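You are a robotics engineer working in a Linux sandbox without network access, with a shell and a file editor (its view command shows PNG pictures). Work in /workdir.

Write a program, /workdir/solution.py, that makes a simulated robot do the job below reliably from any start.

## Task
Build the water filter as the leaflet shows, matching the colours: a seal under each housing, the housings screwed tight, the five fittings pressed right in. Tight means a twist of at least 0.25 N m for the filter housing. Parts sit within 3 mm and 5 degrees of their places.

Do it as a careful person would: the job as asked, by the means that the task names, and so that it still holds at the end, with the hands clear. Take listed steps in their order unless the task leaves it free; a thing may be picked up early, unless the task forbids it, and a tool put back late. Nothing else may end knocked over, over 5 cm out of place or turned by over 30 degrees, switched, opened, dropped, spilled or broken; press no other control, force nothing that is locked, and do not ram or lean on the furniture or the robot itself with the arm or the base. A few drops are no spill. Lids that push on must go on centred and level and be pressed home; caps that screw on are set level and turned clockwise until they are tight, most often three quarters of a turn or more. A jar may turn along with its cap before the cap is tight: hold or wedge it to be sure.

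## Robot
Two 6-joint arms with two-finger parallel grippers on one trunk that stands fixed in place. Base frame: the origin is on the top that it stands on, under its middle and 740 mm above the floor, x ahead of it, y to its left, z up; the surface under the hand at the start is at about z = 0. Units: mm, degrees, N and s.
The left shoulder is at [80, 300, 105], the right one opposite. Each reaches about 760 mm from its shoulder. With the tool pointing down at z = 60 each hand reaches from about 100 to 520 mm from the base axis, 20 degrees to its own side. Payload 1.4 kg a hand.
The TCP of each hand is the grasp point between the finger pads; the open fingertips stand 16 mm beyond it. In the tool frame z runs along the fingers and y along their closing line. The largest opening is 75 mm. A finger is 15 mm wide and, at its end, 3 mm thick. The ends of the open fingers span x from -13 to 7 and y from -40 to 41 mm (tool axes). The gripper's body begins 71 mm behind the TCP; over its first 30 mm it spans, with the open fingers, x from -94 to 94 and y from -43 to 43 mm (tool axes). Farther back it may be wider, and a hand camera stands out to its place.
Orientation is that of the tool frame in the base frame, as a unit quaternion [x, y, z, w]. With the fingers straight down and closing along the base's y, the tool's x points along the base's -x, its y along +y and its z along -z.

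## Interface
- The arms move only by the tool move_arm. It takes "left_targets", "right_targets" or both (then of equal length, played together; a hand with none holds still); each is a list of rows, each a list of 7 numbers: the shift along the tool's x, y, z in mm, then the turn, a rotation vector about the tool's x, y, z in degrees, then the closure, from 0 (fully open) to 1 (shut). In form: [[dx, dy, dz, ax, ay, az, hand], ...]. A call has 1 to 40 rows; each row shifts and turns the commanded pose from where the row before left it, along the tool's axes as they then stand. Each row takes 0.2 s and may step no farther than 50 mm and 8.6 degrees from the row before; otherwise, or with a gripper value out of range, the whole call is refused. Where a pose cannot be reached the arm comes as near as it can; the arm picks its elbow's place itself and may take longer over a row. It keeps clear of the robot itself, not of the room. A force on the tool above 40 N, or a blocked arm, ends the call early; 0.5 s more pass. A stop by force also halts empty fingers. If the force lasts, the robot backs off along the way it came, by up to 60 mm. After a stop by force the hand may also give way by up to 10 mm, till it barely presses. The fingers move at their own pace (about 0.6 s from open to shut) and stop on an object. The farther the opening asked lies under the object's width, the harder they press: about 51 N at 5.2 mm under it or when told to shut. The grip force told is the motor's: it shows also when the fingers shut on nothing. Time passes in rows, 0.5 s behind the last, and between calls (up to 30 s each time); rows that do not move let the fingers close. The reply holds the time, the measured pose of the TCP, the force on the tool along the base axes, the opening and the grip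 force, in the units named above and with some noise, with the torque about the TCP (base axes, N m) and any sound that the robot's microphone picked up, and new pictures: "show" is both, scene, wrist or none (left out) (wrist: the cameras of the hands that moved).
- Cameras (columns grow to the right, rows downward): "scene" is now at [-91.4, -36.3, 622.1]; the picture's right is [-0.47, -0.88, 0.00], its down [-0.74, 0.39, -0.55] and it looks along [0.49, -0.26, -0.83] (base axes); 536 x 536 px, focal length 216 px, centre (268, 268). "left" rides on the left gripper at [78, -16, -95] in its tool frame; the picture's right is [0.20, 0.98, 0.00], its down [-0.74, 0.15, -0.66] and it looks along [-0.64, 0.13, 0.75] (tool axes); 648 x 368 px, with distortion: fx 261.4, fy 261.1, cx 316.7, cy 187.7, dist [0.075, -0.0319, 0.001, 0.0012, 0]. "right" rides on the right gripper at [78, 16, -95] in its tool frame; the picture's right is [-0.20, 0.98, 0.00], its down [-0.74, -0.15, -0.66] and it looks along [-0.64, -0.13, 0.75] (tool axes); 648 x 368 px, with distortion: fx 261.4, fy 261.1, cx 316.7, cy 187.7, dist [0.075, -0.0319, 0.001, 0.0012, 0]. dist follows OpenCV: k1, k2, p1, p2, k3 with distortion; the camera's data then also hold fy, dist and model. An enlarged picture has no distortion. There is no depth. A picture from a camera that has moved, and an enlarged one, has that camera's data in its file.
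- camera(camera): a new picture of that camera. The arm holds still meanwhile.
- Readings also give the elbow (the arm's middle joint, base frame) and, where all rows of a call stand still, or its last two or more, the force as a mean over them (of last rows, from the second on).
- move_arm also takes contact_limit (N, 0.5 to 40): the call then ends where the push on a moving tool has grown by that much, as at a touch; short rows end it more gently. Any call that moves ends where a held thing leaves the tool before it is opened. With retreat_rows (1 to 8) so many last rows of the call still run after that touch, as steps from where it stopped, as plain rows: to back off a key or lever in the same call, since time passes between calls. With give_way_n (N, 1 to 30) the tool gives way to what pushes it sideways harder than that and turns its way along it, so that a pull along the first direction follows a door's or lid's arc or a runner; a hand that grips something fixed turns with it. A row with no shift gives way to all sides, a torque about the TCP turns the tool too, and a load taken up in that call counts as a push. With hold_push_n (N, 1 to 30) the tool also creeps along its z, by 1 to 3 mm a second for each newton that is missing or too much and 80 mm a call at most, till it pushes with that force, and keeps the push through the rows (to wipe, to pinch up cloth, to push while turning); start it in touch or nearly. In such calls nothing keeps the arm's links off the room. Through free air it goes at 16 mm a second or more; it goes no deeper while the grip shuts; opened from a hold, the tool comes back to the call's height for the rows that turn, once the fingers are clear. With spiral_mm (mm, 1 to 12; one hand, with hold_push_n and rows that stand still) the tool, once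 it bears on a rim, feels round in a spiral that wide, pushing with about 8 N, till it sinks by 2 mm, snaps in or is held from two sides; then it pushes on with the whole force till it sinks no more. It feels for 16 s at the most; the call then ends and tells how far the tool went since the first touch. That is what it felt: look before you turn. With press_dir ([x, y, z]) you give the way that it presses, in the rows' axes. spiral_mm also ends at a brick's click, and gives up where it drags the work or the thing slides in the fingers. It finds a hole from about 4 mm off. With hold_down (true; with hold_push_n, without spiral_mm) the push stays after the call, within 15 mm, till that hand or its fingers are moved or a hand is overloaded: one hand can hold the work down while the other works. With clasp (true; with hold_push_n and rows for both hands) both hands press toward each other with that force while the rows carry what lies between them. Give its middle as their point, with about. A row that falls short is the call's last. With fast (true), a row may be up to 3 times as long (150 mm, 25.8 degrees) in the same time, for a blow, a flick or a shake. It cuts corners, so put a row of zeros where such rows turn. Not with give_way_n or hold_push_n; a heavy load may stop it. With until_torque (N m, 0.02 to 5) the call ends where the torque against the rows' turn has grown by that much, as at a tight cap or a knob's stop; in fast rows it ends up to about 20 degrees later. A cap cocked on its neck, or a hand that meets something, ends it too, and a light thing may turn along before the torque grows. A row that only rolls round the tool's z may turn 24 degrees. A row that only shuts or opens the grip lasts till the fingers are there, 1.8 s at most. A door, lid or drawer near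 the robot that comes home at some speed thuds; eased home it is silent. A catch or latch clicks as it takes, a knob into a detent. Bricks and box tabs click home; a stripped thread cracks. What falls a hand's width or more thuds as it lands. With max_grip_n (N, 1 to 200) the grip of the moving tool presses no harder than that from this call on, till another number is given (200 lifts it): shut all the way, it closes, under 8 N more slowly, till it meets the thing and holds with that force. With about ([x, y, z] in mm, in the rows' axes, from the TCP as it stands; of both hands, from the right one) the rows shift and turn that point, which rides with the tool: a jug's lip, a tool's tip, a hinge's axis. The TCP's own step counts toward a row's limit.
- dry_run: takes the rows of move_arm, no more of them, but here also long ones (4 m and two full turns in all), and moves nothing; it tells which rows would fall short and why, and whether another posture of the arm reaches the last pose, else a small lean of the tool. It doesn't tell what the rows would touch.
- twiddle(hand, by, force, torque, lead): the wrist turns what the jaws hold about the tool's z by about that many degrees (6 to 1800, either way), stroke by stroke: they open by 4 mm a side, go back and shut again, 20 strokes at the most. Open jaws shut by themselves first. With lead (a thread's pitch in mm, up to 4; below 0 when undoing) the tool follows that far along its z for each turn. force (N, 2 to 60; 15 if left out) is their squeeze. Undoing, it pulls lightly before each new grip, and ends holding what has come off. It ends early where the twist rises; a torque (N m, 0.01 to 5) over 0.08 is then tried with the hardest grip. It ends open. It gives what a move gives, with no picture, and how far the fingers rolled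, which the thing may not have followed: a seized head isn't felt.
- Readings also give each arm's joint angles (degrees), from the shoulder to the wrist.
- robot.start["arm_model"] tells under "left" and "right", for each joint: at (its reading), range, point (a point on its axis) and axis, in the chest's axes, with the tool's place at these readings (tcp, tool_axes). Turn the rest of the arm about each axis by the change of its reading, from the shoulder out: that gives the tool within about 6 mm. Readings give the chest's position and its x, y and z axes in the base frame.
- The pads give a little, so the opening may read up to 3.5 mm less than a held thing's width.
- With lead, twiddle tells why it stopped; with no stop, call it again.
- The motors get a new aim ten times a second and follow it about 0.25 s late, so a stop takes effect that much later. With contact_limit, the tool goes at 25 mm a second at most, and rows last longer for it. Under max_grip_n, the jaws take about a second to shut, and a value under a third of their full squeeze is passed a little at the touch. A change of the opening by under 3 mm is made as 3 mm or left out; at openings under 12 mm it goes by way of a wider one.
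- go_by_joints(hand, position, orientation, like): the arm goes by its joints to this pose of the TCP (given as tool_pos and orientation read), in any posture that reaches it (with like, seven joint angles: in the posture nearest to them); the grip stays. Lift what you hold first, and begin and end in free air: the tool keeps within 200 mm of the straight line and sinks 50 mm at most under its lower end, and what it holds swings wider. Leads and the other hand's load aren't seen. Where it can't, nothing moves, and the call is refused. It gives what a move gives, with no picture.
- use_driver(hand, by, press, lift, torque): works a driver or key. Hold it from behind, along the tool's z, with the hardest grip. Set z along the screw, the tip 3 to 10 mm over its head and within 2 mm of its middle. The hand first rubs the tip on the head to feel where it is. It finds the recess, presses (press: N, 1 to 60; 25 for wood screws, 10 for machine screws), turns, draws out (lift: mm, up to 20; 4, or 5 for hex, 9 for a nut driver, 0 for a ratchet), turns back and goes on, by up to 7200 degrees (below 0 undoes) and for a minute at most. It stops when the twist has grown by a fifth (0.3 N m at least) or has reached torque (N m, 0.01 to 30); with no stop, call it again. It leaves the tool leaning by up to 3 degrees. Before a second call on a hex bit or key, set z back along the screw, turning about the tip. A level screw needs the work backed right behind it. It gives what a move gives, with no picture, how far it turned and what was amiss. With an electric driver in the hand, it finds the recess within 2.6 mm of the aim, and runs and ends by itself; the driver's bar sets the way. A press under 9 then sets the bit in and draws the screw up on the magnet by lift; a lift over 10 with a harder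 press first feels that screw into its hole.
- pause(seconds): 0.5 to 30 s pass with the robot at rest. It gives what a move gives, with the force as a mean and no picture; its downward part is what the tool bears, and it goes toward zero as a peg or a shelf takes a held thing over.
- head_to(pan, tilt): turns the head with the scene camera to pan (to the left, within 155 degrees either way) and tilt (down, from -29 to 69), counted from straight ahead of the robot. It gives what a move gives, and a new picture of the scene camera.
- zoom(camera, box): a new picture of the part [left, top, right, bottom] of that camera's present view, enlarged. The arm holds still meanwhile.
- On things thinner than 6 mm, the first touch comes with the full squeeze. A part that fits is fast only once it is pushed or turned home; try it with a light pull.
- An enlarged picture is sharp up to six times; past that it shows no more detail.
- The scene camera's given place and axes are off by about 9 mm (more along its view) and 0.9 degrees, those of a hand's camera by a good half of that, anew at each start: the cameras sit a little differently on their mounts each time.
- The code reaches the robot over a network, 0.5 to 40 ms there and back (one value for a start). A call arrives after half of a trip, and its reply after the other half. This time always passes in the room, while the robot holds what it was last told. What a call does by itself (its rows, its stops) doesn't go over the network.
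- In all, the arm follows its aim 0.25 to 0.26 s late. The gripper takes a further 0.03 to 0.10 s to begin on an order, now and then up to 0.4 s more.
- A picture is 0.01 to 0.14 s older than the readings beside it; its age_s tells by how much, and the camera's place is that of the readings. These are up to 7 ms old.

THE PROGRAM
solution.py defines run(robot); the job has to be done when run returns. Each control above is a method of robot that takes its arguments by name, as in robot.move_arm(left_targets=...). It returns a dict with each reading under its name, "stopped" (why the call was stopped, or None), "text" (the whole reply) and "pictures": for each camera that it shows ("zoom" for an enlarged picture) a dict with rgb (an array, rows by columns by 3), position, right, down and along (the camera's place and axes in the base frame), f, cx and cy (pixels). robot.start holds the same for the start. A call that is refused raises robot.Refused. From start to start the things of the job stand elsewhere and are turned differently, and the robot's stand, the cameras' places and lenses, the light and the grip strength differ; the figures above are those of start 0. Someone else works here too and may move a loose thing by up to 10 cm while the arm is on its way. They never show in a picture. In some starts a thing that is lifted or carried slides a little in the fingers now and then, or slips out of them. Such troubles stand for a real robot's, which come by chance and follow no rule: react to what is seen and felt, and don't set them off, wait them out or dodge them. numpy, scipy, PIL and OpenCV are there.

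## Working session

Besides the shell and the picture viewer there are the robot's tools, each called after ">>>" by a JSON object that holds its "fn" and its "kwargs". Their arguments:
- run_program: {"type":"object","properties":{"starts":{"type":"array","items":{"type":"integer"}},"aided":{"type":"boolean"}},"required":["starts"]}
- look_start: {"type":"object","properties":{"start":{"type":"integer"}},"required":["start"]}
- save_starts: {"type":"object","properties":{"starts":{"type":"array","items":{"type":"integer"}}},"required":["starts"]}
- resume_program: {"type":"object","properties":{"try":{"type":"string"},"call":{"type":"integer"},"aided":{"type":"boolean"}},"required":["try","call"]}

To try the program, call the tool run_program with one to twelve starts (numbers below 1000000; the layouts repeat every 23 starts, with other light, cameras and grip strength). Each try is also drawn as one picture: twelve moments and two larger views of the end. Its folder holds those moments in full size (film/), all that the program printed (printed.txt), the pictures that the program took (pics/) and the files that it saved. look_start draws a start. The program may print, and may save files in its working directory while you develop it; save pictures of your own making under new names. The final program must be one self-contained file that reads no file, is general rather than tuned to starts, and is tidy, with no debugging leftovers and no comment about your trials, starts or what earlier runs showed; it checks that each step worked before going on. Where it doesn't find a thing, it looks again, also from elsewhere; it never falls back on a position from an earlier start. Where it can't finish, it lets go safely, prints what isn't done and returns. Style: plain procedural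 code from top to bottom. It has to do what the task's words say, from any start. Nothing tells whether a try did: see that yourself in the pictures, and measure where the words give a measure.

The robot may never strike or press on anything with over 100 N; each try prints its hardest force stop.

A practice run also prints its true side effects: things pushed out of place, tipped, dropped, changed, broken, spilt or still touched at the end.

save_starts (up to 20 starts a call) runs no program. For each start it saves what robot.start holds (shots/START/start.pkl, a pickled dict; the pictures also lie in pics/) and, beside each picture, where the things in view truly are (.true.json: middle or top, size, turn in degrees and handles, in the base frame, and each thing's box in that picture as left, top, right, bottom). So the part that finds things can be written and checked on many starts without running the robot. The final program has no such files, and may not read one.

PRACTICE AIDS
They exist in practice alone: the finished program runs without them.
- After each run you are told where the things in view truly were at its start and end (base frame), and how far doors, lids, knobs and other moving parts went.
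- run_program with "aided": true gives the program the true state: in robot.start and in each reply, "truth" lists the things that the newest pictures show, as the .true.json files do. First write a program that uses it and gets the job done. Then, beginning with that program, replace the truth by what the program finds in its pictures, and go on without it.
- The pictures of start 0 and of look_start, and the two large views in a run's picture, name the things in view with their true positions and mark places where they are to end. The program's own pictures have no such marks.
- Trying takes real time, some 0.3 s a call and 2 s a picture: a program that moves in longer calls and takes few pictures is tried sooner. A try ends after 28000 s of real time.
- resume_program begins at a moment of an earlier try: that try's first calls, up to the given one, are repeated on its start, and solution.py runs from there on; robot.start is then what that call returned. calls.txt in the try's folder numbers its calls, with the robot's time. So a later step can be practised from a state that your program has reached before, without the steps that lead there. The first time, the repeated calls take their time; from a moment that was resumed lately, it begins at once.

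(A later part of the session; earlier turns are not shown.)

>>> {"fn": "resume_program", "kwargs": {"try": "runs/011_start1", "call": 48}}

```text
start 1: the program ran to its end; ended at 147 s after 38 calls; force stops 0; side effects: none; picture: runs/013_start1/film.png
truly, at the start (base frame, mm): filter base middle [293.0, -115.0, 27.0], turned -90.0 degrees; seal ring middle [426.0, -28.0, 19.0], turned 90.0 degrees; sediment cartridge middle [80.0, -90.0, 48.0], turned 79.0 degrees; seal ring middle [426.0, -115.0, 19.0], turned 90.0 degrees; carbon cartridge middle [501.0, -214.0, 48.0], turned 77.0 degrees; seal ring middle [426.0, -202.0, 19.0], turned 90.0 degrees; resin cartridge middle [510.0, -76.0, 48.0], turned 26.0 degrees; filter housing middle [281.0, 70.0, 28.0], turned 170.0 degrees; filter housing middle [237.0, 186.0, 53.0], turned 96.0 degrees; filter housing middle [449.0, 120.0, 28.0], turned -97.0 degrees; inlet elbow middle [519.0, -154.0, 8.0], turned 31.0 degrees; drain bung middle [514.0, -5.0, 11.0], turned -12.0 degrees; tap knob middle [623.0, -351.0, 15.0], turned 110.0 degrees; swan spout middle [242.0, -347.0, 75.0], turned -99.0 degrees; pilot nozzle middle [398.0, 300.0, 38.0], turned 90.0 degrees; flame probe middle [398.0, 258.0, 38.0], turned 90.0 degrees
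truly, at the end (base frame, mm): filter base middle [293.0, -115.0, 27.0], turned -90.0 degrees; seal ring middle [425.0, -28.0, 19.0], turned 90.0 degrees; sediment cartridge middle [80.0, -90.0, 48.0], turned 79.0 degrees; seal ring middle [424.0, -115.0, 19.0], turned 90.0 degrees; carbon cartridge middle [501.0, -214.0, 48.0], turned 77.0 degrees; seal ring middle [425.0, -202.0, 19.0], turned 90.0 degrees; resin cartridge middle [510.0, -76.0, 48.0], turned 26.0 degrees; filter housing middle [281.0, 70.0, 28.0], turned 170.0 degrees; filter housing middle [237.0, 186.0, 53.0], turned 96.0 degrees; filter housing middle [449.0, 120.0, 28.0], turned -97.0 degrees; inlet elbow middle [519.0, -154.0, 8.0], turned 31.0 degrees; pressure gauge middle [148.0, -361.0, 19.0], turned -110.0 degrees; drain bung middle [514.0, -5.0, 11.0], turned -12.0 degrees; swan spout middle [242.0, -347.0, 75.0], turned -99.0 degrees; seal board middle [425.0, -115.0, 9.0], turned -90.0 degrees; water filter leaflet middle [649.0, -85.0, 133.0], turned -90.0 degrees
[ 424.19 -119.7    15.17] 0.5727547443294175
  app 53 [-0.1  -0.33 -1.06] [-0.09  0.31 -0.25  0.28  0.15 -0.12] [0.2 0.9 0.9]
  app 54 [0.44 0.98 0.7 ] [ 0.04 -0.03 -0.15  0.01  0.11 -0.15] [ 0.6 -0.2  0.7]
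62 200 61.9 0.1
57 200 57.6 2.6
54 200 56.9 16.4
64 200 63.8 0.1
0 1 51.8 4.1
64 200 63.8 0.0
56 200 55.9 0.3
55.9
53 52.8 0.1
50 49.9 0.1
46 45.8 0.1
```

```bash
cd /workdir; timeout 100 python dev/fits.py 013
```

```text
(no output)
```

```bash
cd /workdir; ls -la . src dev runs; wc -l src/*.py
```

```text
.:
total 108
drwxr-xr-x  8 agent agent  4096 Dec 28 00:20 .
drwxr-xr-x 22 root  root   4096 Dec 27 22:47 ..
-rw-r--r--  1 agent agent   636 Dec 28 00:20 build.py
drwxr-xr-x  2 agent agent  4096 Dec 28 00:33 dev
-rw-r--r--  1 agent agent   808 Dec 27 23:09 mont.py
drwxr-xr-x  2 agent agent  4096 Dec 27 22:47 pics
drwxr-xr-x 27 agent agent  4096 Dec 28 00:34 runs
drwxr-xr-x 28 agent agent  4096 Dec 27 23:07 shots
-rw-r--r--  1 agent agent 64302 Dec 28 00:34 solution.py
drwxr-xr-x  2 agent agent  4096 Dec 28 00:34 src
drwxr-xr-x  3 agent agent  4096 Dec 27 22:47 start0
-rw-r--r--  1 agent agent   707 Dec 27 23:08 tab.py

dev:
total 80
drwxr-xr-x 2 agent agent 4096 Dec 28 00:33 .
drwxr-xr-x 8 agent agent 4096 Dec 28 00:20 ..
-rw-r--r-- 1 agent agent 2403 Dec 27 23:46 L.py
-rw-r--r-- 1 agent agent 2177 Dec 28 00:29 M.py
-rw-r--r-- 1 agent agent 2209 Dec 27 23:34 armfit.py
-rw-r--r-- 1 agent agent 1339 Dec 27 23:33 ba.py
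-rw-r--r-- 1 agent agent 1288 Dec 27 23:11 base0.py
-rw-r--r-- 1 agent agent  695 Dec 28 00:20 debug.py
-rw-r--r-- 1 agent agent 1424 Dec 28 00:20 fake.py
-rw-r--r-- 1 agent agent 1123 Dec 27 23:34 fitbase.py
-rw-r--r-- 1 agent agent 2551 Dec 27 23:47 fitparts.py
-rw-r--r-- 1 agent agent 1573 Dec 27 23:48 fitparts2.py
-rw-r--r-- 1 agent agent 1255 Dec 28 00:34 fits.py
-rw-r--r-- 1 agent agent  924 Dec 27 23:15 k0.py
-rw-r--r-- 1 agent agent 2414 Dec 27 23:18 kin0.py
-rw-r--r-- 1 agent agent 2784 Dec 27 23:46 parts0.py
-rw-r--r-- 1 agent agent 1505 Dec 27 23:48 stiff.py
-rw-r--r-- 1 agent agent  700 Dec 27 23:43 truth.py
-rw-r--r-- 1 agent agent 4858 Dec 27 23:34 vis0.py

runs:
total 108
drwxr-xr-x 27 agent agent 4096 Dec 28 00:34 .
drwxr-xr-x  8 agent agent 4096 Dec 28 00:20 ..
drwxr-xr-x  3 agent agent 4096 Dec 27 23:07 002_start1
drwxr-xr-x  4 agent agent 4096 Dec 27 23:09 004_start1
drwxr-xr-x  4 agent agent 4096 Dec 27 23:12 005_start1
drwxr-xr-x  4 agent agent 4096 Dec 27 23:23 006_start1
drwxr-xr-x  4 agent agent 4096 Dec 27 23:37 007_start1
drwxr-xr-x  4 agent agent 4096 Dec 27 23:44 008_start0
drwxr-xr-x  4 agent agent 4096 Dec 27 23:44 008_start13
drwxr-xr-x  4 agent agent 4096 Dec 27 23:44 008_start2
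drwxr-xr-x  4 agent agent 4096 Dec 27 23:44 008_start4
drwxr-xr-x  4 agent agent 4096 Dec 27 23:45 009_start1
drwxr-xr-x  4 agent agent 4096 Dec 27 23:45 009_start10
drwxr-xr-x  4 agent agent 4096 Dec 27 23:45 009_start12
drwxr-xr-x  4 agent agent 4096 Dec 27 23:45 009_start14
drwxr-xr-x  4 agent agent 4096 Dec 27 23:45 009_start17
drwxr-xr-x  4 agent agent 4096 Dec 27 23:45 009_start19
drwxr-xr-x  4 agent agent 4096 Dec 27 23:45 009_start20
drwxr-xr-x  4 agent agent 4096 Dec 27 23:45 009_start22
drwxr-xr-x  4 agent agent 4096 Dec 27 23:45 009_start3
drwxr-xr-x  4 agent agent 4096 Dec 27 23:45 009_start8
drwxr-xr-x  4 agent agent 4096 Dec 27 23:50 010_start13
drwxr-xr-x  4 agent agent 4096 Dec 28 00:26 011_start0
drwxr-xr-x  4 agent agent 4096 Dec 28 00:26 011_start1
drwxr-xr-x  4 agent agent 4096 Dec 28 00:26 011_start13
drwxr-xr-x  4 agent agent 4096 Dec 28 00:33 012_start1
drwxr-xr-x  4 agent agent 4096 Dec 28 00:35 013_start1

src:
total 84
drwxr-xr-x 2 agent agent  4096 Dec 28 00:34 .
drwxr-xr-x 8 agent agent  4096 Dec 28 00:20 ..
-rw-r--r-- 1 agent agent  5111 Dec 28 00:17 a_geometry.py
-rw-r--r-- 1 agent agent  9155 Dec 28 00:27 b_shapes.py
-rw-r--r-- 1 agent agent 11569 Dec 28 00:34 c_vision.py
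-rw-r--r-- 1 agent agent  4177 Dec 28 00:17 d_body.py
-rw-r--r-- 1 agent agent  5521 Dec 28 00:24 e_paths.py
-rw-r--r-- 1 agent agent  7916 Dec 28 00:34 f_motion.py
-rw-r--r-- 1 agent agent  6524 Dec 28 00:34 g_survey.py
-rw-r--r-- 1 agent agent  3869 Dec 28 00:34 h_calibrate.py
-rw-r--r-- 1 agent agent  3246 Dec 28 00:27 i_grasps.py
-rw-r--r-- 1 agent agent  3091 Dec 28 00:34 j_handling.py
  143 src/a_geometry.py
  149 src/b_shapes.py
  207 src/c_vision.py
   87 src/d_body.py
  105 src/e_paths.py
  171 src/f_motion.py
  133 src/g_survey.py
   69 src/h_calibrate.py
   75 src/i_grasps.py
   65 src/j_handling.py
 1204 total
```

View /tmp/a.png

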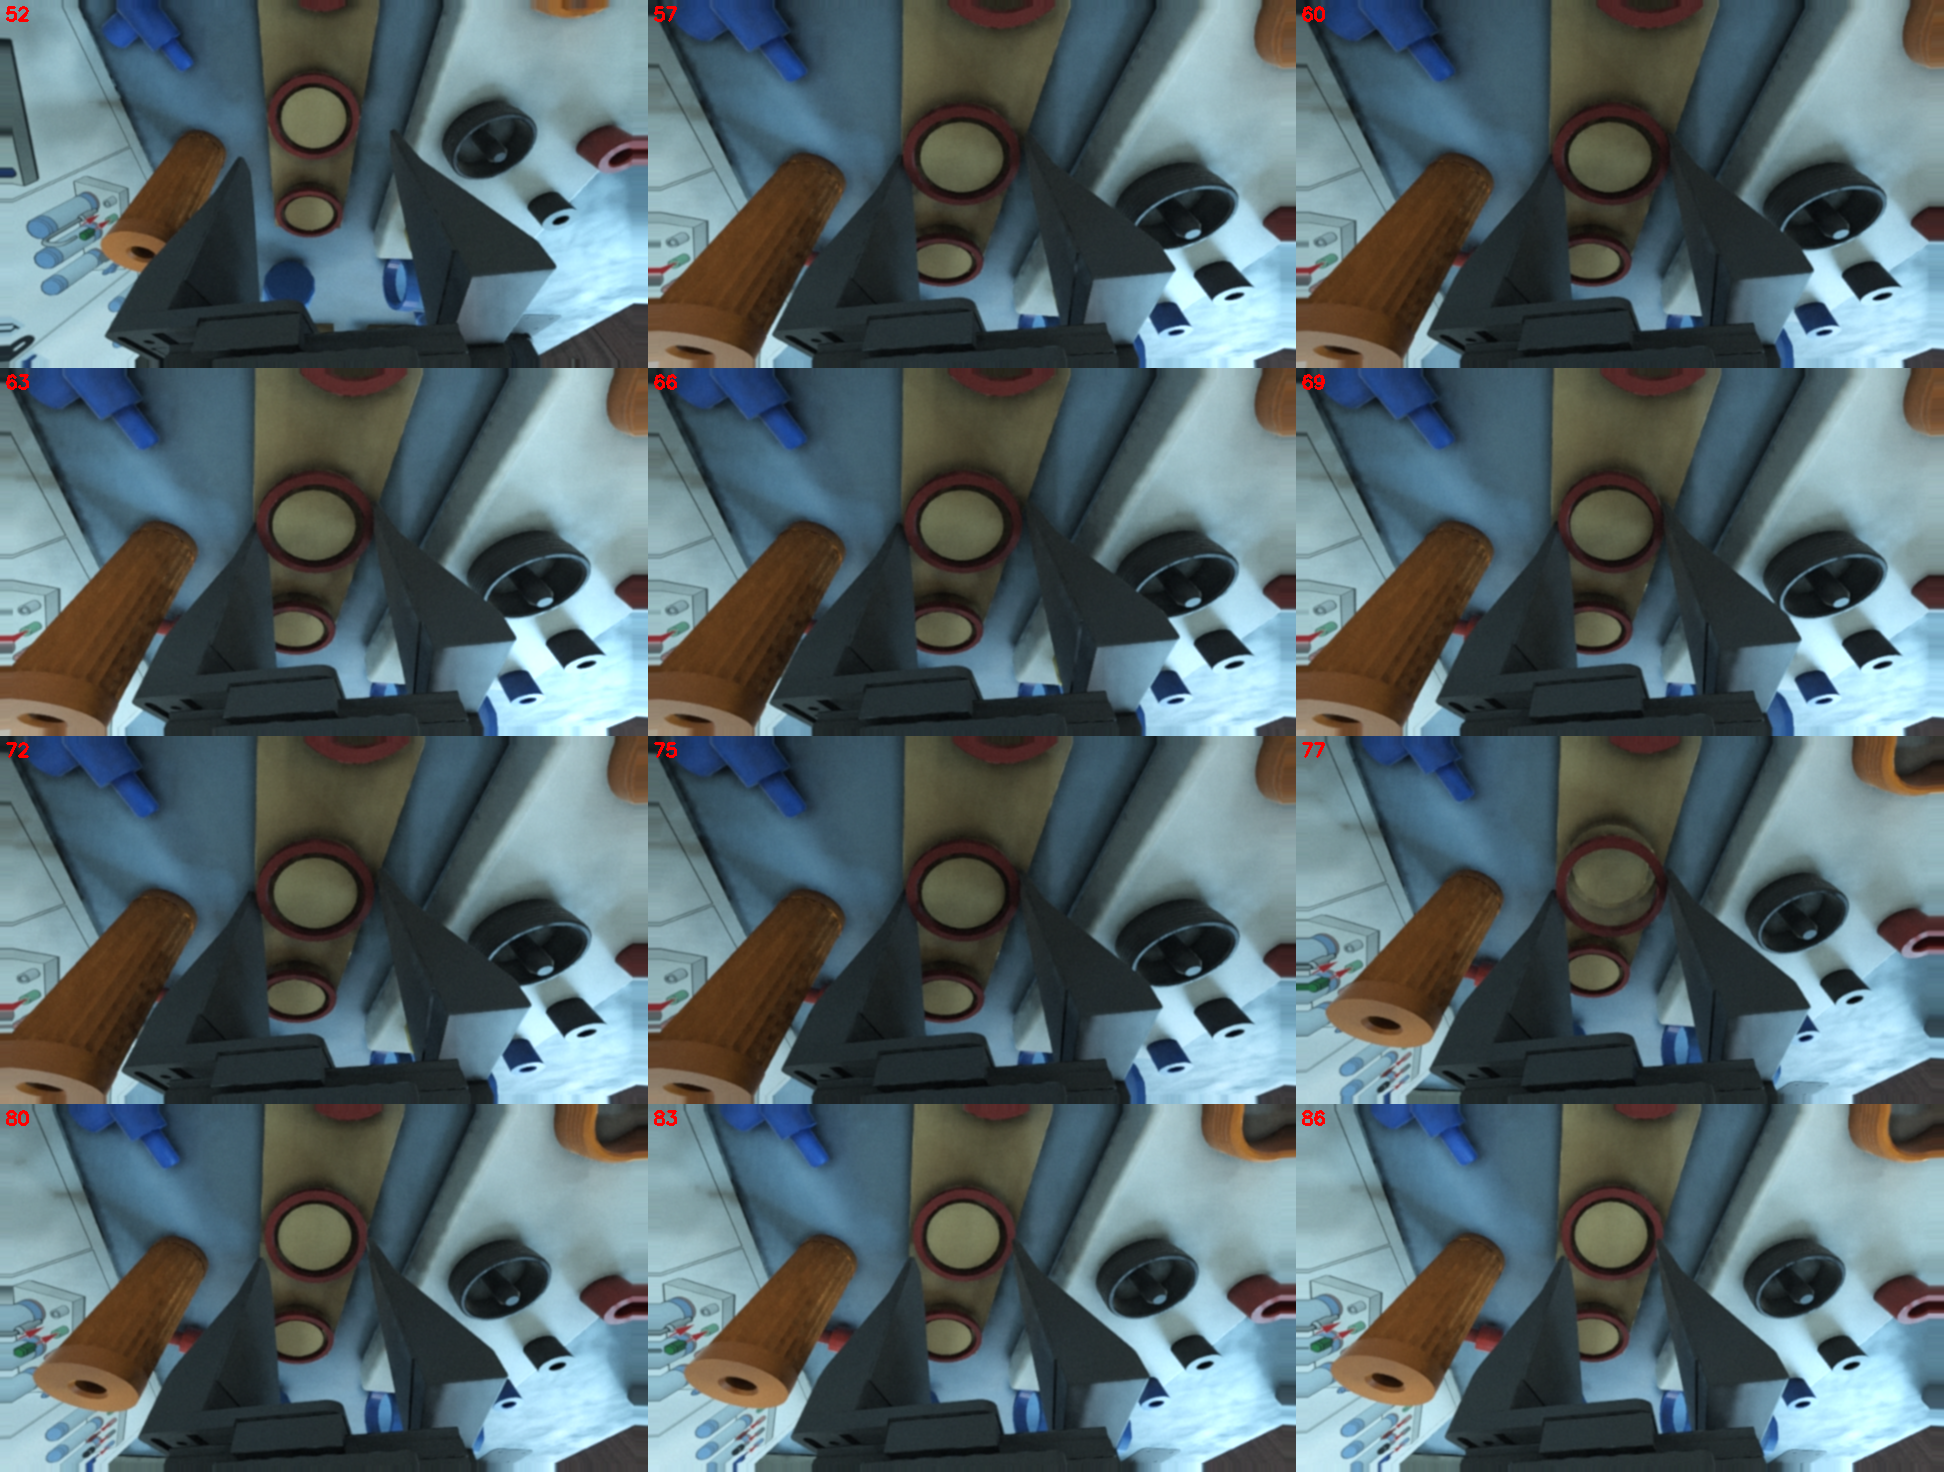

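```bash
cd /workdir; cat src/a_geometry.py src/b_shapes.py src/c_vision.py
```

```text
"""Builds the water filter: seals, cartridges, housings and fittings, in the leaflet's order.

Units are mm, rad and N. A pose is a 4x4 matrix; most helpers also take stacks of them.
"""
from types import SimpleNamespace

import cv2
import numpy as np
from scipy.optimize import least_squares
from scipy.sparse.csgraph import dijkstra
from scipy.spatial.transform import Rotation

DEG = np.pi / 180
UP = np.array([0., 0., 1.])
RNG = np.random.default_rng(0)
now = SimpleNamespace()  # the robot, its arms and what is known of the table


# ---------------------------------------------------------------- poses

def unit(v):
    return v / np.maximum(np.linalg.norm(v, axis=-1, keepdims=True), 1e-12)


def size(v):
    return np.linalg.norm(v, axis=-1)


def wrap(angle):
    return (angle + np.pi) % (2 * np.pi) - np.pi


def shift(x, y, z):
    x, y, z = np.broadcast_arrays(x, y, z)
    T = np.zeros(x.shape + (4, 4)) + np.eye(4)
    T[..., 0, 3], T[..., 1, 3], T[..., 2, 3] = x, y, z
    return T


def turn(axis, angle):
    angle = np.asarray(angle, float)
    i, j = (axis + 1) % 3, (axis + 2) % 3
    T = np.zeros(angle.shape + (4, 4)) + np.eye(4)
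    T[..., i, i] = T[..., j, j] = np.cos(angle)
    T[..., j, i] = np.sin(angle)
    T[..., i, j] = -T[..., j, i]
    return T


def inv(T):
    S = np.zeros_like(T) + np.eye(4)
    S[..., :3, :3] = np.swapaxes(T[..., :3, :3], -1, -2)
    S[..., :3, 3:] = -S[..., :3, :3] @ T[..., :3, 3:]
    return S


def apply(T, points):
    return np.asarray(points, float) @ T[:3, :3].T + T[:3, 3]


def twist(v):
    """The pose made of a shift v[:3] and a rotation vector v[3:]."""
    v = np.array(v, float)
    T = shift(v[..., 0], v[..., 1], v[..., 2])
    T[..., :3, :3] = Rotation.from_rotvec(v[..., 3:].reshape(-1, 3)).as_matrix().reshape(v.shape[:-1] + (3, 3))
    return T


def untwist(T):
    w = Rotation.from_matrix(T[..., :3, :3].reshape(-1, 3, 3)).as_rotvec().reshape(T.shape[:-2] + (3,))
    return np.concatenate([T[..., :3, 3], w], -1)


def levelled(T):
    """The nearest pose that stands flat on the table."""
    return shift(T[0, 3], T[1, 3], 0) @ turn(2, np.arctan2(T[1, 0], T[0, 0]))


def angle_between(a, b):
    return np.arccos(np.clip((a * b).sum(-1), -1, 1))


# ---------------------------------------------------------------- the arms

SIDE = {'right': 1, 'left': -1}
AXES = [2, 1, 1, 1, 2, 0]
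LINKS = [shift(0, 0, 0), shift(20, 0, 105), shift(0, 0, 264), shift(245, 0, 60), shift(74, 0, 0), shift(0, 0, 0)]
TOOL = shift(166.3, 0, -44) @ turn(1, 90 * DEG)
LOW = np.radians([-140, -88, -88, -88, -88, -118])
HIGH = np.radians([140, 118, 85, 88, 88, 118])
MASSES = [(1, 1.5, (0, 0, 130)), (2, 1., (120, 0, 50)), (3, .45, (50, 0, 30)), (4, .4, (20, 0, 0)), (5, .7, (80, 0, -20))]
PARK = np.radians([0, -30, -20, 50, 0, 0])


def frames(hand, q):
    """The frames of the six joints and of the tool."""
    T, out = shift(60, -300 * SIDE[hand], 0), []
    for i in range(6):
        T = T @ LINKS[i] @ turn(AXES[i], q[..., i])
        out.append(T)
    return out + [T @ TOOL]


def forward(hand, q):
    return frames(hand, q)[6]


def inverse(hand, T):
    """Joint angles for tool poses, and the room left to the nearest limit (below 0: out of reach)."""
    x, y, z = T[..., :3, 0], T[..., :3, 1], T[..., :3, 2]
    wrist = T[..., :3, 3] - 166.3 * z - 44 * x - [60, -300 * SIDE[hand], 105]
    q1 = np.arctan2(wrist[..., 1], wrist[..., 0])
    c, s = np.cos(q1), np.sin(q1)
    q5 = np.arcsin(np.clip(z[..., 1] * c - z[..., 0] * s, -1, 1))
    pitch = np.arctan2(-z[..., 2], z[..., 0] * c + z[..., 1] * s)
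    radius = size(wrist[..., :2])
    out, high = radius - 20 - 74 * np.cos(pitch), wrist[..., 2] + 74 * np.sin(pitch)
    span, fore = np.hypot(out, high), np.hypot(245, 60)
    at_shoulder = (264 ** 2 + span ** 2 - fore ** 2) / (2 * 264 * span)
    at_elbow = (264 ** 2 + fore ** 2 - span ** 2) / (2 * 264 * fore)
    q2 = np.arctan2(out, high) - np.arccos(np.clip(at_shoulder, -1, 1))
    q3 = np.pi / 2 - np.arccos(np.clip(at_elbow, -1, 1)) + np.arctan2(60, 245)
    top = np.stack([np.sin(pitch) * c, np.sin(pitch) * s, np.cos(pitch)], -1)
    q6 = np.arctan2((y * top).sum(-1), -(x * top).sum(-1))
    q = np.stack([q1, q2, q3, wrap(pitch - q2 - q3), q5, q6], -1)
    room = np.minimum(np.minimum(q - LOW, HIGH - q).min(-1), (radius - 50) / 300)
    return q, np.where(abs(at_shoulder) > 1, -1, np.minimum(room, 78 * DEG - abs(q5)))


def jacobian(hand, q, point):
    """How a point on the tool (m) and the tool's turn (rad) follow each joint; a row for each joint."""
    F = frames(hand, q)
    axes = np.stack([F[i][..., :3, AXES[i]] for i in range(6)], -2)
    arms = np.stack([point - F[i][..., :3, 3] for i in range(6)], -2)
    return np.concatenate([np.cross(axes, arms) / 1000, axes], -1)


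def gravity_load(hand, q):
    """The torque of the arm's own weight on each joint, in N m."""
    F, load = frames(hand, q), np.zeros(q.shape)
    for link, mass, centre in MASSES:
        load[..., :link + 1] -= 9.81 * mass * jacobian(hand, q, F[link][..., :3, :] @ (*centre, 1))[..., :link + 1, 2]
    return load


# ---------------------------------------------------------------- the things of the job

# Colours as log(R/G), log(B/G) and a range of log brightness, all counted from the table's.
TINTS = {'table': (0, 0, -.62, .6), 'white': (.17, -.15, -.3, 2), 'black': (.1, -.05, -4, -.7),
         'red': (.85, -.17, -2, 2), 'orange': (.68, -.74, -2, 2), 'yellow': (.24, -.86, -2, 2),
         'wood': (.39, -.49, -2, 2), 'green': (-.42, -.55, -2, 2), 'blue': (-.27, .36, -2, 2),
         'clear': (-.16, .17, -.5, 2)}
COLOURS = list(TINTS) + ['brass', 'chrome']
LOOKS_LIKE = {'brass': dict(wood=1, yellow=1, orange=1), 'clear': dict(blue=1), 'blue': dict(clear=.4),
              'yellow': dict(wood=.5), 'orange': dict(wood=.5), 'chrome': dict.fromkeys(TINTS, 1)}
MATCH = np.array([[LOOKS_LIKE.get(colour, {}).get(tint, tint == colour) for tint in TINTS] for colour in COLOURS], 'f')


def quads(rings, colour):
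    faces = np.stack([rings[:-1, :-1], rings[:-1, 1:], rings[1:, 1:], rings[1:, :-1]], 2).reshape(-1, 4, 3)
    return faces, np.full(len(faces), COLOURS.index(colour))


def lathe(profile, colour, T=np.eye(4), sides=24):
    r, z = np.array(profile, float).T[..., None]
    a = np.linspace(0, 2 * np.pi, sides + 1)
    return quads(apply(T, np.stack([r * np.cos(a), r * np.sin(a), z + 0 * a], -1)), colour)


def block(low, high, colour):
    square = [(1, 0), (1, 1), (0, 1), (0, 0), (1, 0)]
    rings = np.array([[(.5, .5, 0)] * 5, [(*s, 0) for s in square], [(*s, 1) for s in square], [(.5, .5, 1)] * 5])
    return quads(low + rings * np.subtract(high, low), colour)


def tube(path, radius, colour):
    """A pipe along a path in the y-z plane."""
    steps = unit(np.diff(path, axis=0))
    side = np.cross(unit(np.r_[steps[:1], steps[1:] + steps[:-1], steps[-1:]]), [1, 0, 0])
    a = np.linspace(0, 2 * np.pi, 17)[:, None]
    rings = path[:, None] + radius * (np.cos(a) * [1, 0, 0] + np.sin(a) * side[:, None])
    return quads(np.r_[0 * rings[:1] + path[0], rings, 0 * rings[:1] + path[-1]], colour)


def mesh(*pieces):
    """Faces with their normals and colours, and the edges between them."""
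    faces, colour = (np.concatenate(x) for x in zip(*pieces))
    normal = unit(np.cross(faces[:, 2] - faces[:, 0], faces[:, 3] - faces[:, 1]))
    corners, waiting, shared = np.round(faces * 50 + .123).astype(int), {}, []
    for face in range(len(faces)):
        for k in range(4):
            a, b = corners[face, k].tobytes(), corners[face, (k + 1) % 4].tobytes()
            if a != b and (b, a) in waiting:
                shared.append((face, k, waiting.pop((b, a))))
            else:
                waiting[a, b] = face
    one, k, other = np.array(shared).T
    return dict(faces=faces, normal=normal, colour=colour, one=one, other=other,
                start=faces[one, k], end=faces[one, (k + 1) % 4],
                crease=((normal[one] * normal[other]).sum(1) < .65) | (colour[one] != colour[other]))


def can(radius, z0, z1, T=np.eye(4)):
    """A cylinder as an obstacle: its pose and half sizes."""
    return T @ shift(0, 0, (z0 + z1) / 2), np.array([radius, (z1 - z0) / 2])


def box(low, high):
    return shift(*np.add(low, high) / 2), np.subtract(high, low) / 2


def stem(radius):
    return [(0, 0), (radius - .8, 0), (radius, .8), (radius, 15)]


def shape(pieces, solids, keys, anchor, least, grain, rests, grips=(), is_round=True):
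    """A kind of thing. Its z axis points up when it is mounted, from its lowest point.

    It is sought as a patch of a key colour, of at least that area, round its anchor, in steps of grain.
    rests are the ways it can lie, as (tilt, spin) in degrees; grips are the ways to hold it, as
    (width, heights, how far beyond the TCP, spin, how far aside).
    """
    m = mesh(*pieces)
    points = np.concatenate([m['start'] + k / 6 * (m['end'] - m['start']) for k in range(7)])
    poses = [turn(1, tilt * DEG) @ turn(2, spin * DEG) for tilt, spin in rests]
    m.update(solids=solids, keys=[COLOURS.index(key) for key in keys.split()], anchor=np.array(anchor, float), least=least, grain=grain,
             grips=grips, round=is_round, centre=np.array([0, 0, points[:, 2].max() / 2]), height=points[:, 2].max(),
             reach=size(np.ptp(points, axis=0)) / 2, dots=points[np.unique(points // 12, axis=0, return_index=True)[1]],
             rests=[shift(0, 0, -apply(T, points)[:, 2].min()) @ T for T in poses])
    return m


def cartridge(colour):
    profile = [(5.6, 0), (18.1, 0), (18.1, 8), (17.6, 8.1), (17.6, 86.9), (18.1, 87), (18.1, 95), (5.6, 95), (5.6, 0)]
    return shape([lathe(profile, colour, sides=32)], [can(18, 0, 95)], colour, (0, 0, 60), 600, 5,
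                 [(0, 0), (90, 0)], [(36, (50, 66, 82), (0,), 0, 0)])


NECKS = {colour: shift(87 * (k - 1), 30.5, 0) for k, colour in enumerate(['yellow', 'black', 'orange'])}
SOCKETS = {name: (shift(54 * (k - 2), -45.45, 0), colour, bore) for k, (name, colour, bore) in enumerate(
    [('elbow', 'blue', 5.05), ('gauge', 'black', 4.65), ('bung', 'red', 6.), ('knob', 'green', 3.75), ('spout', 'chrome', 6.9)])}
DECK, NECK_TOP, SPIGOT_TOP, SOCKET_TOP = 30., 44.8, 53., 47.8
NOZZLE = shift(0, 0, 31) @ turn(0, 90 * DEG)
BEND = np.linspace(0, np.pi, 13)
SWAN = np.r_[[(0, 0, 35)], np.c_[0 * BEND, 30 * np.cos(BEND) - 30, 100.5 + 30 * np.sin(BEND)], [(0, -60, 90)]]

SHAPES = {
    'base': shape(
        [lathe([(19.5, DECK), (22.7, DECK), (22.7, NECK_TOP), (19.5, NECK_TOP), (19.5, DECK)], colour, T, 32)
         for colour, T in NECKS.items()]
        + [lathe([(4.95, DECK), (4.95, 50), (3, SPIGOT_TOP), (0, SPIGOT_TOP)], colour, T, 16) for colour, T in NECKS.items()]
        + [lathe([(11.45, DECK), (11.45, SOCKET_TOP), (bore, SOCKET_TOP), (bore, DECK)], colour, T)
           for T, colour, bore in SOCKETS.values()],
        [box((-135, -68, 0), (135, 68, DECK))] + [can(22.7, 0, NECK_TOP, T) for T in NECKS.values()]
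        + [can(5, 0, SPIGOT_TOP, T) for T in NECKS.values()] + [can(11.5, 0, SOCKET_TOP, T) for T, _, _ in SOCKETS.values()],
        'red', (0, -45.45, 42), 150, 3.5, [], is_round=False),
    'rack': shape([block((-113, -47.5, 0), (113, 47.5, 20), 'wood')], [box((-113, -47.5, 0), (113, 47.5, 20))],
                  'wood', (0, 0, 20), 7000, 11, [(0, 0)], is_round=False),
    'board': shape([block((-120, -33, 0), (120, 33, 5), 'wood')],
                   [box((-120, -33, 0), (120, 33, 5))] + [can(26, 0, 16, shift(x, 0, 0)) for x in (-87, 0, 87)],
                   'wood', (0, 0, 5), 3000, 11, [(0, 0)], is_round=False),
    'seal': shape([lathe([(24.3, 0), (29, 0), (29, 5), (24.3, 5), (24.3, 0)], 'red', sides=32)], [can(29, 0, 5)],
                  'red', (0, 0, 5), 150, 2.2, [(0, 0)], [(58, (2.5,), (7, 10), 0, 0)]),
    'yellow': cartridge('yellow'), 'black': cartridge('black'), 'orange': cartridge('orange'),
    'housing': shape(
        [lathe([(24.1, 14), (24.1, 0), (28.4, 0), (28.4, 14), (27.8, 14.1)], 'blue', sides=32),
         lathe([(27.8, 14.1), (27.8, 92)], 'clear', sides=32),
         lathe([(27.8, 92), (27.8, 103), (24.7, 106), (0, 106)], 'blue', sides=32),
         lathe([(0, 92), (24.1, 92), (24.1, 14)], 'clear', sides=32)],
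        [can(28.3, 0, 106)], 'blue', (0, 0, 99), 350, 6, [(0, 0), (90, 0), (180, 0)], [(56, (50, 70, 92), (0,), 0, 0)]),
    'elbow': shape(
        [lathe(stem(4.75) + [(8.9, 15), (8.9, 36.6), (5.9, 41), (0, 41)], 'blue'),
         lathe([(6.3, 0), (6.3, 23.2), (5.4, 24.2), (0, 24.2)], 'blue', NOZZLE)],
        [can(4.75, 0, 15), can(9, 15, 41), can(6.3, 0, 24.2, NOZZLE)], 'blue', (0, 0, 29), 120, 2.5,
        [(90, 0), (90, 180)], [(33, (31,), (6, 10, 12.5), spin, aside) for spin, aside in ((0, -7.6), (180, 7.6))]
        + [(18, (28,), (2, 8), spin, 0) for spin in (90, 270)], False),
    'gauge': shape(
        [lathe(stem(4.25) + [(6, 15), (6, 21)], 'brass'), lathe([(6, 21), (17, 21), (17, 37), (15.3, 37)], 'black', sides=32),
         lathe([(15.3, 37), (0, 37)], 'white', sides=32)],
        [can(5, 0, 21), can(17, 21, 37)], 'black white', (0, 0, 27), 100, 2.5, [(0, 0), (90, 0), (58, 0), (180, 0)], [(34, (29, 32), (3, 8, 11), 0, 0)]),
    'bung': shape([lathe(stem(5.45) + [(10, 15), (10, 29.5), (7.5, 32), (0, 32)], 'red')],
                  [can(5.5, 0, 15), can(10.3, 15, 32)], 'red', (0, 0, 22), 100, 2.5, [(90, 0), (72, 0), (0, 0), (180, 0)], [(20.5, (22, 25), (6, 10, 12.5), 0, 0)]),
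    'knob': shape(
        [lathe(stem(3.3), 'brass'), lathe([(3.3, 15), (8.9, 15), (8.9, 21), (0, 21)], 'green'),
         lathe([(0, 21), (15, 21), (15, 34.3), (12.1, 38), (0, 38)], 'green', sides=6)],
        [can(3.3, 0, 15), can(9, 15, 21), can(15, 21, 38)], 'green', (0, 0, 29), 150, 3,
        [(90, 0), (90, 30), (60, 0), (60, 30), (180, 0)], [(28, (28,), (3, 7, 11), 0, 0)]),
    'spout': shape([lathe(stem(6.5) + [(10, 15), (10, 32), (7, 35), (0, 35)], 'chrome'), tube(SWAN, 5.5, 'chrome')],
                   [can(6.5, 0, 15), can(10, 15, 35), can(5.5, 35, 110), box((-5.5, -65, 100), (5.5, 0, 136))], 'chrome', (0, 0, 25), 100, 3,
                   [(90, 0), (90, 180)], [(11, (50, 75, 100, 120), (0, 8), spin, 0) for spin in (90, 270)], False),
}
SHAPES['base']['rests'] = [np.eye(4)]


# ---------------------------------------------------------------- pictures

def camera_pose(raw):
    pose = shift(*raw['position'])
    pose[:3, :3] = Rotation.from_matrix(np.c_[raw['right'], raw['down'], raw['along']]).as_matrix()
    return pose


def picture(raw):
    """An undistorted picture with a colour label for each pixel; 'known' marks what has been accounted for."""
    rgb, f, centre = raw['rgb'], raw['f'], np.array([raw['cx'], raw['cy']]) - .5
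    if 'dist' in raw:
        lens, ideal = (np.array([[f, 0, centre[0]], [0, fy, centre[1]], [0, 0, 1]]) for fy in (raw['fy'], f))
        maps = cv2.initUndistortRectifyMap(lens, np.array(raw['dist'], float), None, ideal, rgb.shape[1::-1], cv2.CV_32FC1)
        rgb = cv2.remap(rgb, *maps, cv2.INTER_CUBIC, borderMode=cv2.BORDER_REPLICATE)
    image = cv2.GaussianBlur(rgb.astype('f'), (0, 0), .7)
    log = np.log(cv2.GaussianBlur(image, (0, 0), .7) + 4)
    tint = np.dstack([log[..., 0] - log[..., 1], log[..., 2] - log[..., 1], log.max(2)])
    some, table = tint[::4, ::4].reshape(-1, 3), np.array([-.28, .11, 4.7], 'f')
    for _ in range(3):
        like = (size(some[:, :2] - table[:2]) < .1) & (some[:, 2] > 4.1)
        if like.mean() > .06:
            table = (np.median(some[like], 0) * 3 + [-.28, .11, 4.7]).astype('f') / 4
    u, v, light = cv2.split(tint - table)
    label, best = np.zeros(u.shape, np.uint8), np.full(u.shape, np.inf, 'f')
    for k, (u0, v0, dark, bright) in enumerate(TINTS.values()):
        miss = (u - u0) ** 2 + (v - v0) ** 2 + (light - np.clip(light, dark, bright)) ** 2
        label[miss < best] = k
        best = np.minimum(best, miss)
    return dict(image=image, label=label, f=f, centre=centre, pose=camera_pose(raw), screens=[], known=np.zeros_like(label))


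def pixel(p, points):
    return points[..., :2] / np.maximum(points[..., 2:], 1) * p['f'] + p['centre']


def labels(p, uv, layer='label'):
    flat = uv.reshape(len(uv), -1, 2).astype('f')
    return cv2.remap(p[layer], flat, None, cv2.INTER_NEAREST).reshape(uv.shape[:-1])


def in_view(p, uv, border=4):
    return ((uv > border) & (uv < np.array(p['label'].shape[::-1]) - 1 - border)).all(-1)


def on_plane(p, uv, z):
    """Where the rays through the pixels uv come down to the height z."""
    ray = np.concatenate([(uv - p['centre']) / p['f'], np.ones(uv.shape[:-1] + (1,))], -1) @ p['pose'][:3, :3].T
    return p['pose'][:3, 3] + ray * (z - p['pose'][2, 3]) / np.minimum(ray[..., 2:], -1e-3)


def screen(p, faces):
    """Those of the faces, given in the camera's frame, that can hide something: their planes and boxes."""
    normal = np.cross(faces[:, 2] - faces[:, 0], faces[:, 3] - faces[:, 1])
    level = (normal * faces[:, 0]).sum(1)
    front = (level < 0) & (faces[..., 2].max(1) > 1)
    faces, uv = faces[front], pixel(p, faces[front])
    sides = np.cross(faces, np.roll(faces, -1, 1))
    return np.concatenate([normal[front, None], sides], 1), level[front], uv.min(1), uv.max(1)


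def hidden(p, points, screens):
    """Which points, given in the camera's frame, lie behind one of the screens."""
    behind, uv, nearer = np.zeros(len(points), bool), pixel(p, points), points - .4 * unit(points)
    for planes, level, low, high in screens:
        near = (low < uv.max(0, initial=0)).all(1) & (high > uv.min(0, initial=9999)).all(1)
        if near.any():
            reach = (planes[near].reshape(-1, 3) @ nearer.T).reshape(near.sum(), 5, -1)
            behind |= ((reach[:, 0] < level[near, None]) & (reach[:, 1:].max(1) <= 0)).any(0)
    return behind


def outline(m, T, p, count=220):
    """Points on the visible edges of mesh m at pose T in the camera's frame, with their outward normals."""
    facing = ((inv(T)[:3, 3] - m['faces'][:, 0]) * m['normal']).sum(1) > 0
    one, other = facing[m['one']], facing[m['other']]
    edge = np.nonzero((one != other) | (one & m['crease']))[0]
    a, b = apply(T, m['start'][edge]), apply(T, m['end'][edge])
    along = pixel(p, b) - pixel(p, a)
    ends = np.r_[0, np.cumsum(size(along) * (a[:, 2] > 15) * (b[:, 2] > 15) * in_view(p, pixel(p, (a + b) / 2), -300))]
    step = np.clip(ends[-1] / count, 2.5, 9 if count > 100 else 99)
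    marks = np.arange(step / 2, ends[-1], step)
    k = np.searchsorted(ends, marks) - 1
    edge, points = edge[k], a[k] + ((marks - ends[k]) / (ends[k + 1] - ends[k]))[:, None] * (b - a)[k]
    normal = unit(along[k])[:, ::-1] * [-1, 1] * np.where(one[edge], 1, -1)[:, None]
    own = ~hidden(p, points, [screen(p, apply(T, m['faces'][facing]))])
    seen = own & in_view(p, pixel(p, points)) & ~hidden(p, points, p['screens'] if count > 100 else [])
    edge = edge[seen]
    return dict(points=apply(inv(T), points[seen]), normal=normal[seen], rim=(one != other)[edge], step=step,
                colour=m['colour'][np.where(one, m['one'], m['other'])[edge]], share=seen.sum() / max(own.sum(), 1))


def find_edges(p, uv, c, reach):
    """For each point of an outline: the offset to the likeliest edge across it, and how sure that is."""
    h = max(.5, reach / 14)
    s = np.arange(-reach - 2 * h, reach + 2.1 * h, h)
    line = (uv[:, None] + c['normal'][:, None] * s[:, None]).astype('f')
    aside = (c['normal'][:, None, ::-1] * [1, -1]).astype('f')
    values = sum(cv2.remap(p['image'], line + k * aside, None, cv2.INTER_LINEAR, borderMode=cv2.BORDER_REPLICATE) for k in (-1, 0, 1))
    slope = size(values[:, 2:] - values[:, :-2]) / (6 * h)
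    depth = c['normal'][:, None] * max(2, reach / 5)
    inside, outside = (MATCH[c['colour'][:, None], labels(p, line[:, 2:-2] + k * depth)] for k in (-1, 1))
    fit = (.12 + .88 * inside) * (1 - .4 * outside * c['rim'][:, None])
    peak = (slope[:, 1:-1] >= slope[:, :-2]) & (slope[:, 1:-1] > slope[:, 2:])
    best = (np.sqrt(slope[:, 1:-1]) * peak * fit * np.exp(-(s[2:-2] / reach) ** 2)).argmax(1)
    row = np.arange(len(best))
    before, at, after = (slope[row, best + k] for k in range(3))
    offset = s[best + 2] + h * np.clip(.5 * (before - after) / np.minimum(before - 2 * at + after, -1e-6), -1, 1)
    return offset, np.clip((at - 1.2) / 4, 0, 1) * peak[row, best] * (.2 + .8 * inside[row, best])


def belief(T, centre, spread, spins=False):
    """Information on a thing's own twist, from spreads (mm, degrees) along the axes that T is given in."""
    R = T[:3, :3]
    A = np.block([[R, R @ np.cross(np.eye(3), centre).T], [np.zeros((3, 3)), R]])
    A[:, 5] *= not spins
    A /= (np.array(spread) * [1, 1, 1, DEG, DEG, DEG])[:, None]
    return A.T @ A


def track(m, T, p, reaches, prior=np.zeros((6, 6)), believed=None):
    """Fits mesh m to the picture's edges, from pose T in the camera's frame; reaches are search widths in mm.

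    Returns the pose, the share of the outline that was found, and the information on the pose.
    """
    believed, score, info = T if believed is None else believed, 0., np.zeros((6, 6))
    for reach in reaches:
        c = outline(m, T, p)
        if len(c['points']) < 12:
            return T, 0., np.zeros((6, 6))
        points, normal = c['points'], c['normal']
        at = apply(T, points)
        scale = p['f'] / np.median(at[:, 2])
        offset, sure = find_edges(p, pixel(p, at), c, max(reach * scale, 2))
        target = (pixel(p, at) * normal).sum(1) + offset
        slack = max(.7, .3 * scale, reach * scale / 4)
        for _ in range(4):
            at = apply(T, points)
            miss = target - (pixel(p, at) * normal).sum(1)
            pull = np.c_[normal, -(normal * at[:, :2]).sum(1) / at[:, 2]] * p['f'] / at[:, 2:] @ T[:3, :3]
            J = np.c_[pull, np.cross(points, pull)]
            weight = sure / (1 + (miss / slack) ** 2) ** 2
            JW = J.T * weight * min(1, c['step'] / 4) / (1 + (.3 * scale) ** 2)
            info = JW @ J
            damping = np.diag([.02] * 3 + [100] * 3)
            T = T @ twist(np.linalg.solve(info + prior + damping, JW @ miss - prior @ untwist(inv(believed) @ T)))
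        score = np.average(sure * np.exp(-(miss / slack / 1.5) ** 2), weights=1 + c['rim'])
    return T, score * min(1, .4 + 1.2 * c['share']), info


def settle(kind, T, p, reaches, spread=(50, 50, .5, 1, 1, 90)):
    """Fits a thing that rests near the pose T; poses are in the base frame."""
    m, view = SHAPES[kind], inv(p['pose'])
    T, score, _ = track(m, view @ T, p, reaches, belief(T, m['centre'], spread, m['round']))
    return score, p['pose'] @ T


def patches(m, key, p, near, within):
    """Groups of pixels where a thing's anchor may be, going by its colour."""
    mask = (MATCH[key] == 1).astype(np.uint8)[p['label']] > p['known']
    mask = cv2.morphologyEx(mask.astype(np.uint8), cv2.MORPH_OPEN, np.ones((3, 3), np.uint8))
    _, groups, stats, middles = cv2.connectedComponentsWithStats(mask)
    spots = on_plane(p, middles, m['anchor'][2] / 2)
    scales = p['f'] / np.maximum(apply(inv(p['pose']), spots)[:, 2], 30)
    areas = stats[1:, 4] / scales[1:] ** 2
    for k in np.nonzero((areas > m['least']) & (areas < 30 * m['reach'] ** 2))[0] + 1:
        v, u = np.nonzero(groups[stats[k, 1]:, stats[k, 0]:][:stats[k, 3], :stats[k, 2]] == k)
        area = np.zeros(stats[k, 3:1:-1], np.uint8)
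        cv2.fillConvexPoly(area, cv2.convexHull(np.c_[u, v].astype(np.int32)), 1)
        step = max(1, int(m['grain'] * scales[k] * .8))
        uv = np.argwhere(area[::step, ::step])[:, ::-1] * step + stats[k, :2]
        uv = uv[size(on_plane(p, uv, m['anchor'][2] / 2)[:, :2] - near[:2]) < within + m['anchor'][2] / 2]
        for piece in np.array_split(uv, 1 + len(uv) // 800)[:4]:
            if len(piece):
                yield piece


def detect(kind, p, near, within, floors=(0,), tries=8, loose=.5):
    """Likely poses of a thing in a picture, with their scores, the best first."""
    m, view, guesses = SHAPES[kind], inv(p['pose']), []
    for uv in [uv for key in m['keys'] for uv in patches(m, key, p, near, within)]:
        for rest in [shift(0, 0, floor) @ rest for floor in floors for rest in m['rests']]:
            steps = 1 if m['round'] and abs(rest[2, 2]) > .99 else int(np.clip(m['reach'] * 3 / m['grain'], 18, 72))
            spots = on_plane(p, uv, apply(rest, m['anchor'])[2])
            middle = spots.mean(0)
            moves = ((spots - middle) @ view[:3, :3].T)[:, None]
            for yaw in np.arange(steps) * 2 * np.pi / steps:
                T = turn(2, yaw) @ rest
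                T = shift(*middle - apply(T, m['anchor'])) @ T
                c = outline(m, view @ T, p, 70)
                if c['rim'].sum() > 10:
                    at = (apply(view @ T, c['points']) + moves).astype('f')
                    edge, depth = pixel(p, at), c['normal'] * m['grain'] * .7 * p['f'] / at[0, 0, 2]
                    inside, outside = (MATCH[c['colour'], labels(p, edge + k * depth)] for k in (-1, 1))
                    fit = np.maximum(inside * (1 - .7 * outside * c['rim']), .4 * labels(p, edge - depth, 'known')).mean(1)
                    guesses.append((fit.max(), shift(*spots[fit.argmax()] - middle) @ T))
    found, tried = [], []
    for fit, T in sorted(guesses, key=lambda g: -g[0]):
        if fit < .25 or len(tried) >= tries:
            break
        close = [S for S in tried if size(apply(S, m['centre']) - apply(T, m['centre'])) < m['reach'] * .6]
        if len(close) < 4 and all(size(untwist(inv(S) @ T)[3:]) > 25 * DEG for S in close):
            tried.append(T)
            found.append(settle(kind, T, p, m['grain'] * np.array([2.2, 1.5, 1, .6, .3]), (50, 50, loose, loose, loose, 90)))
    return sorted(found, key=lambda g: -g[0])
```

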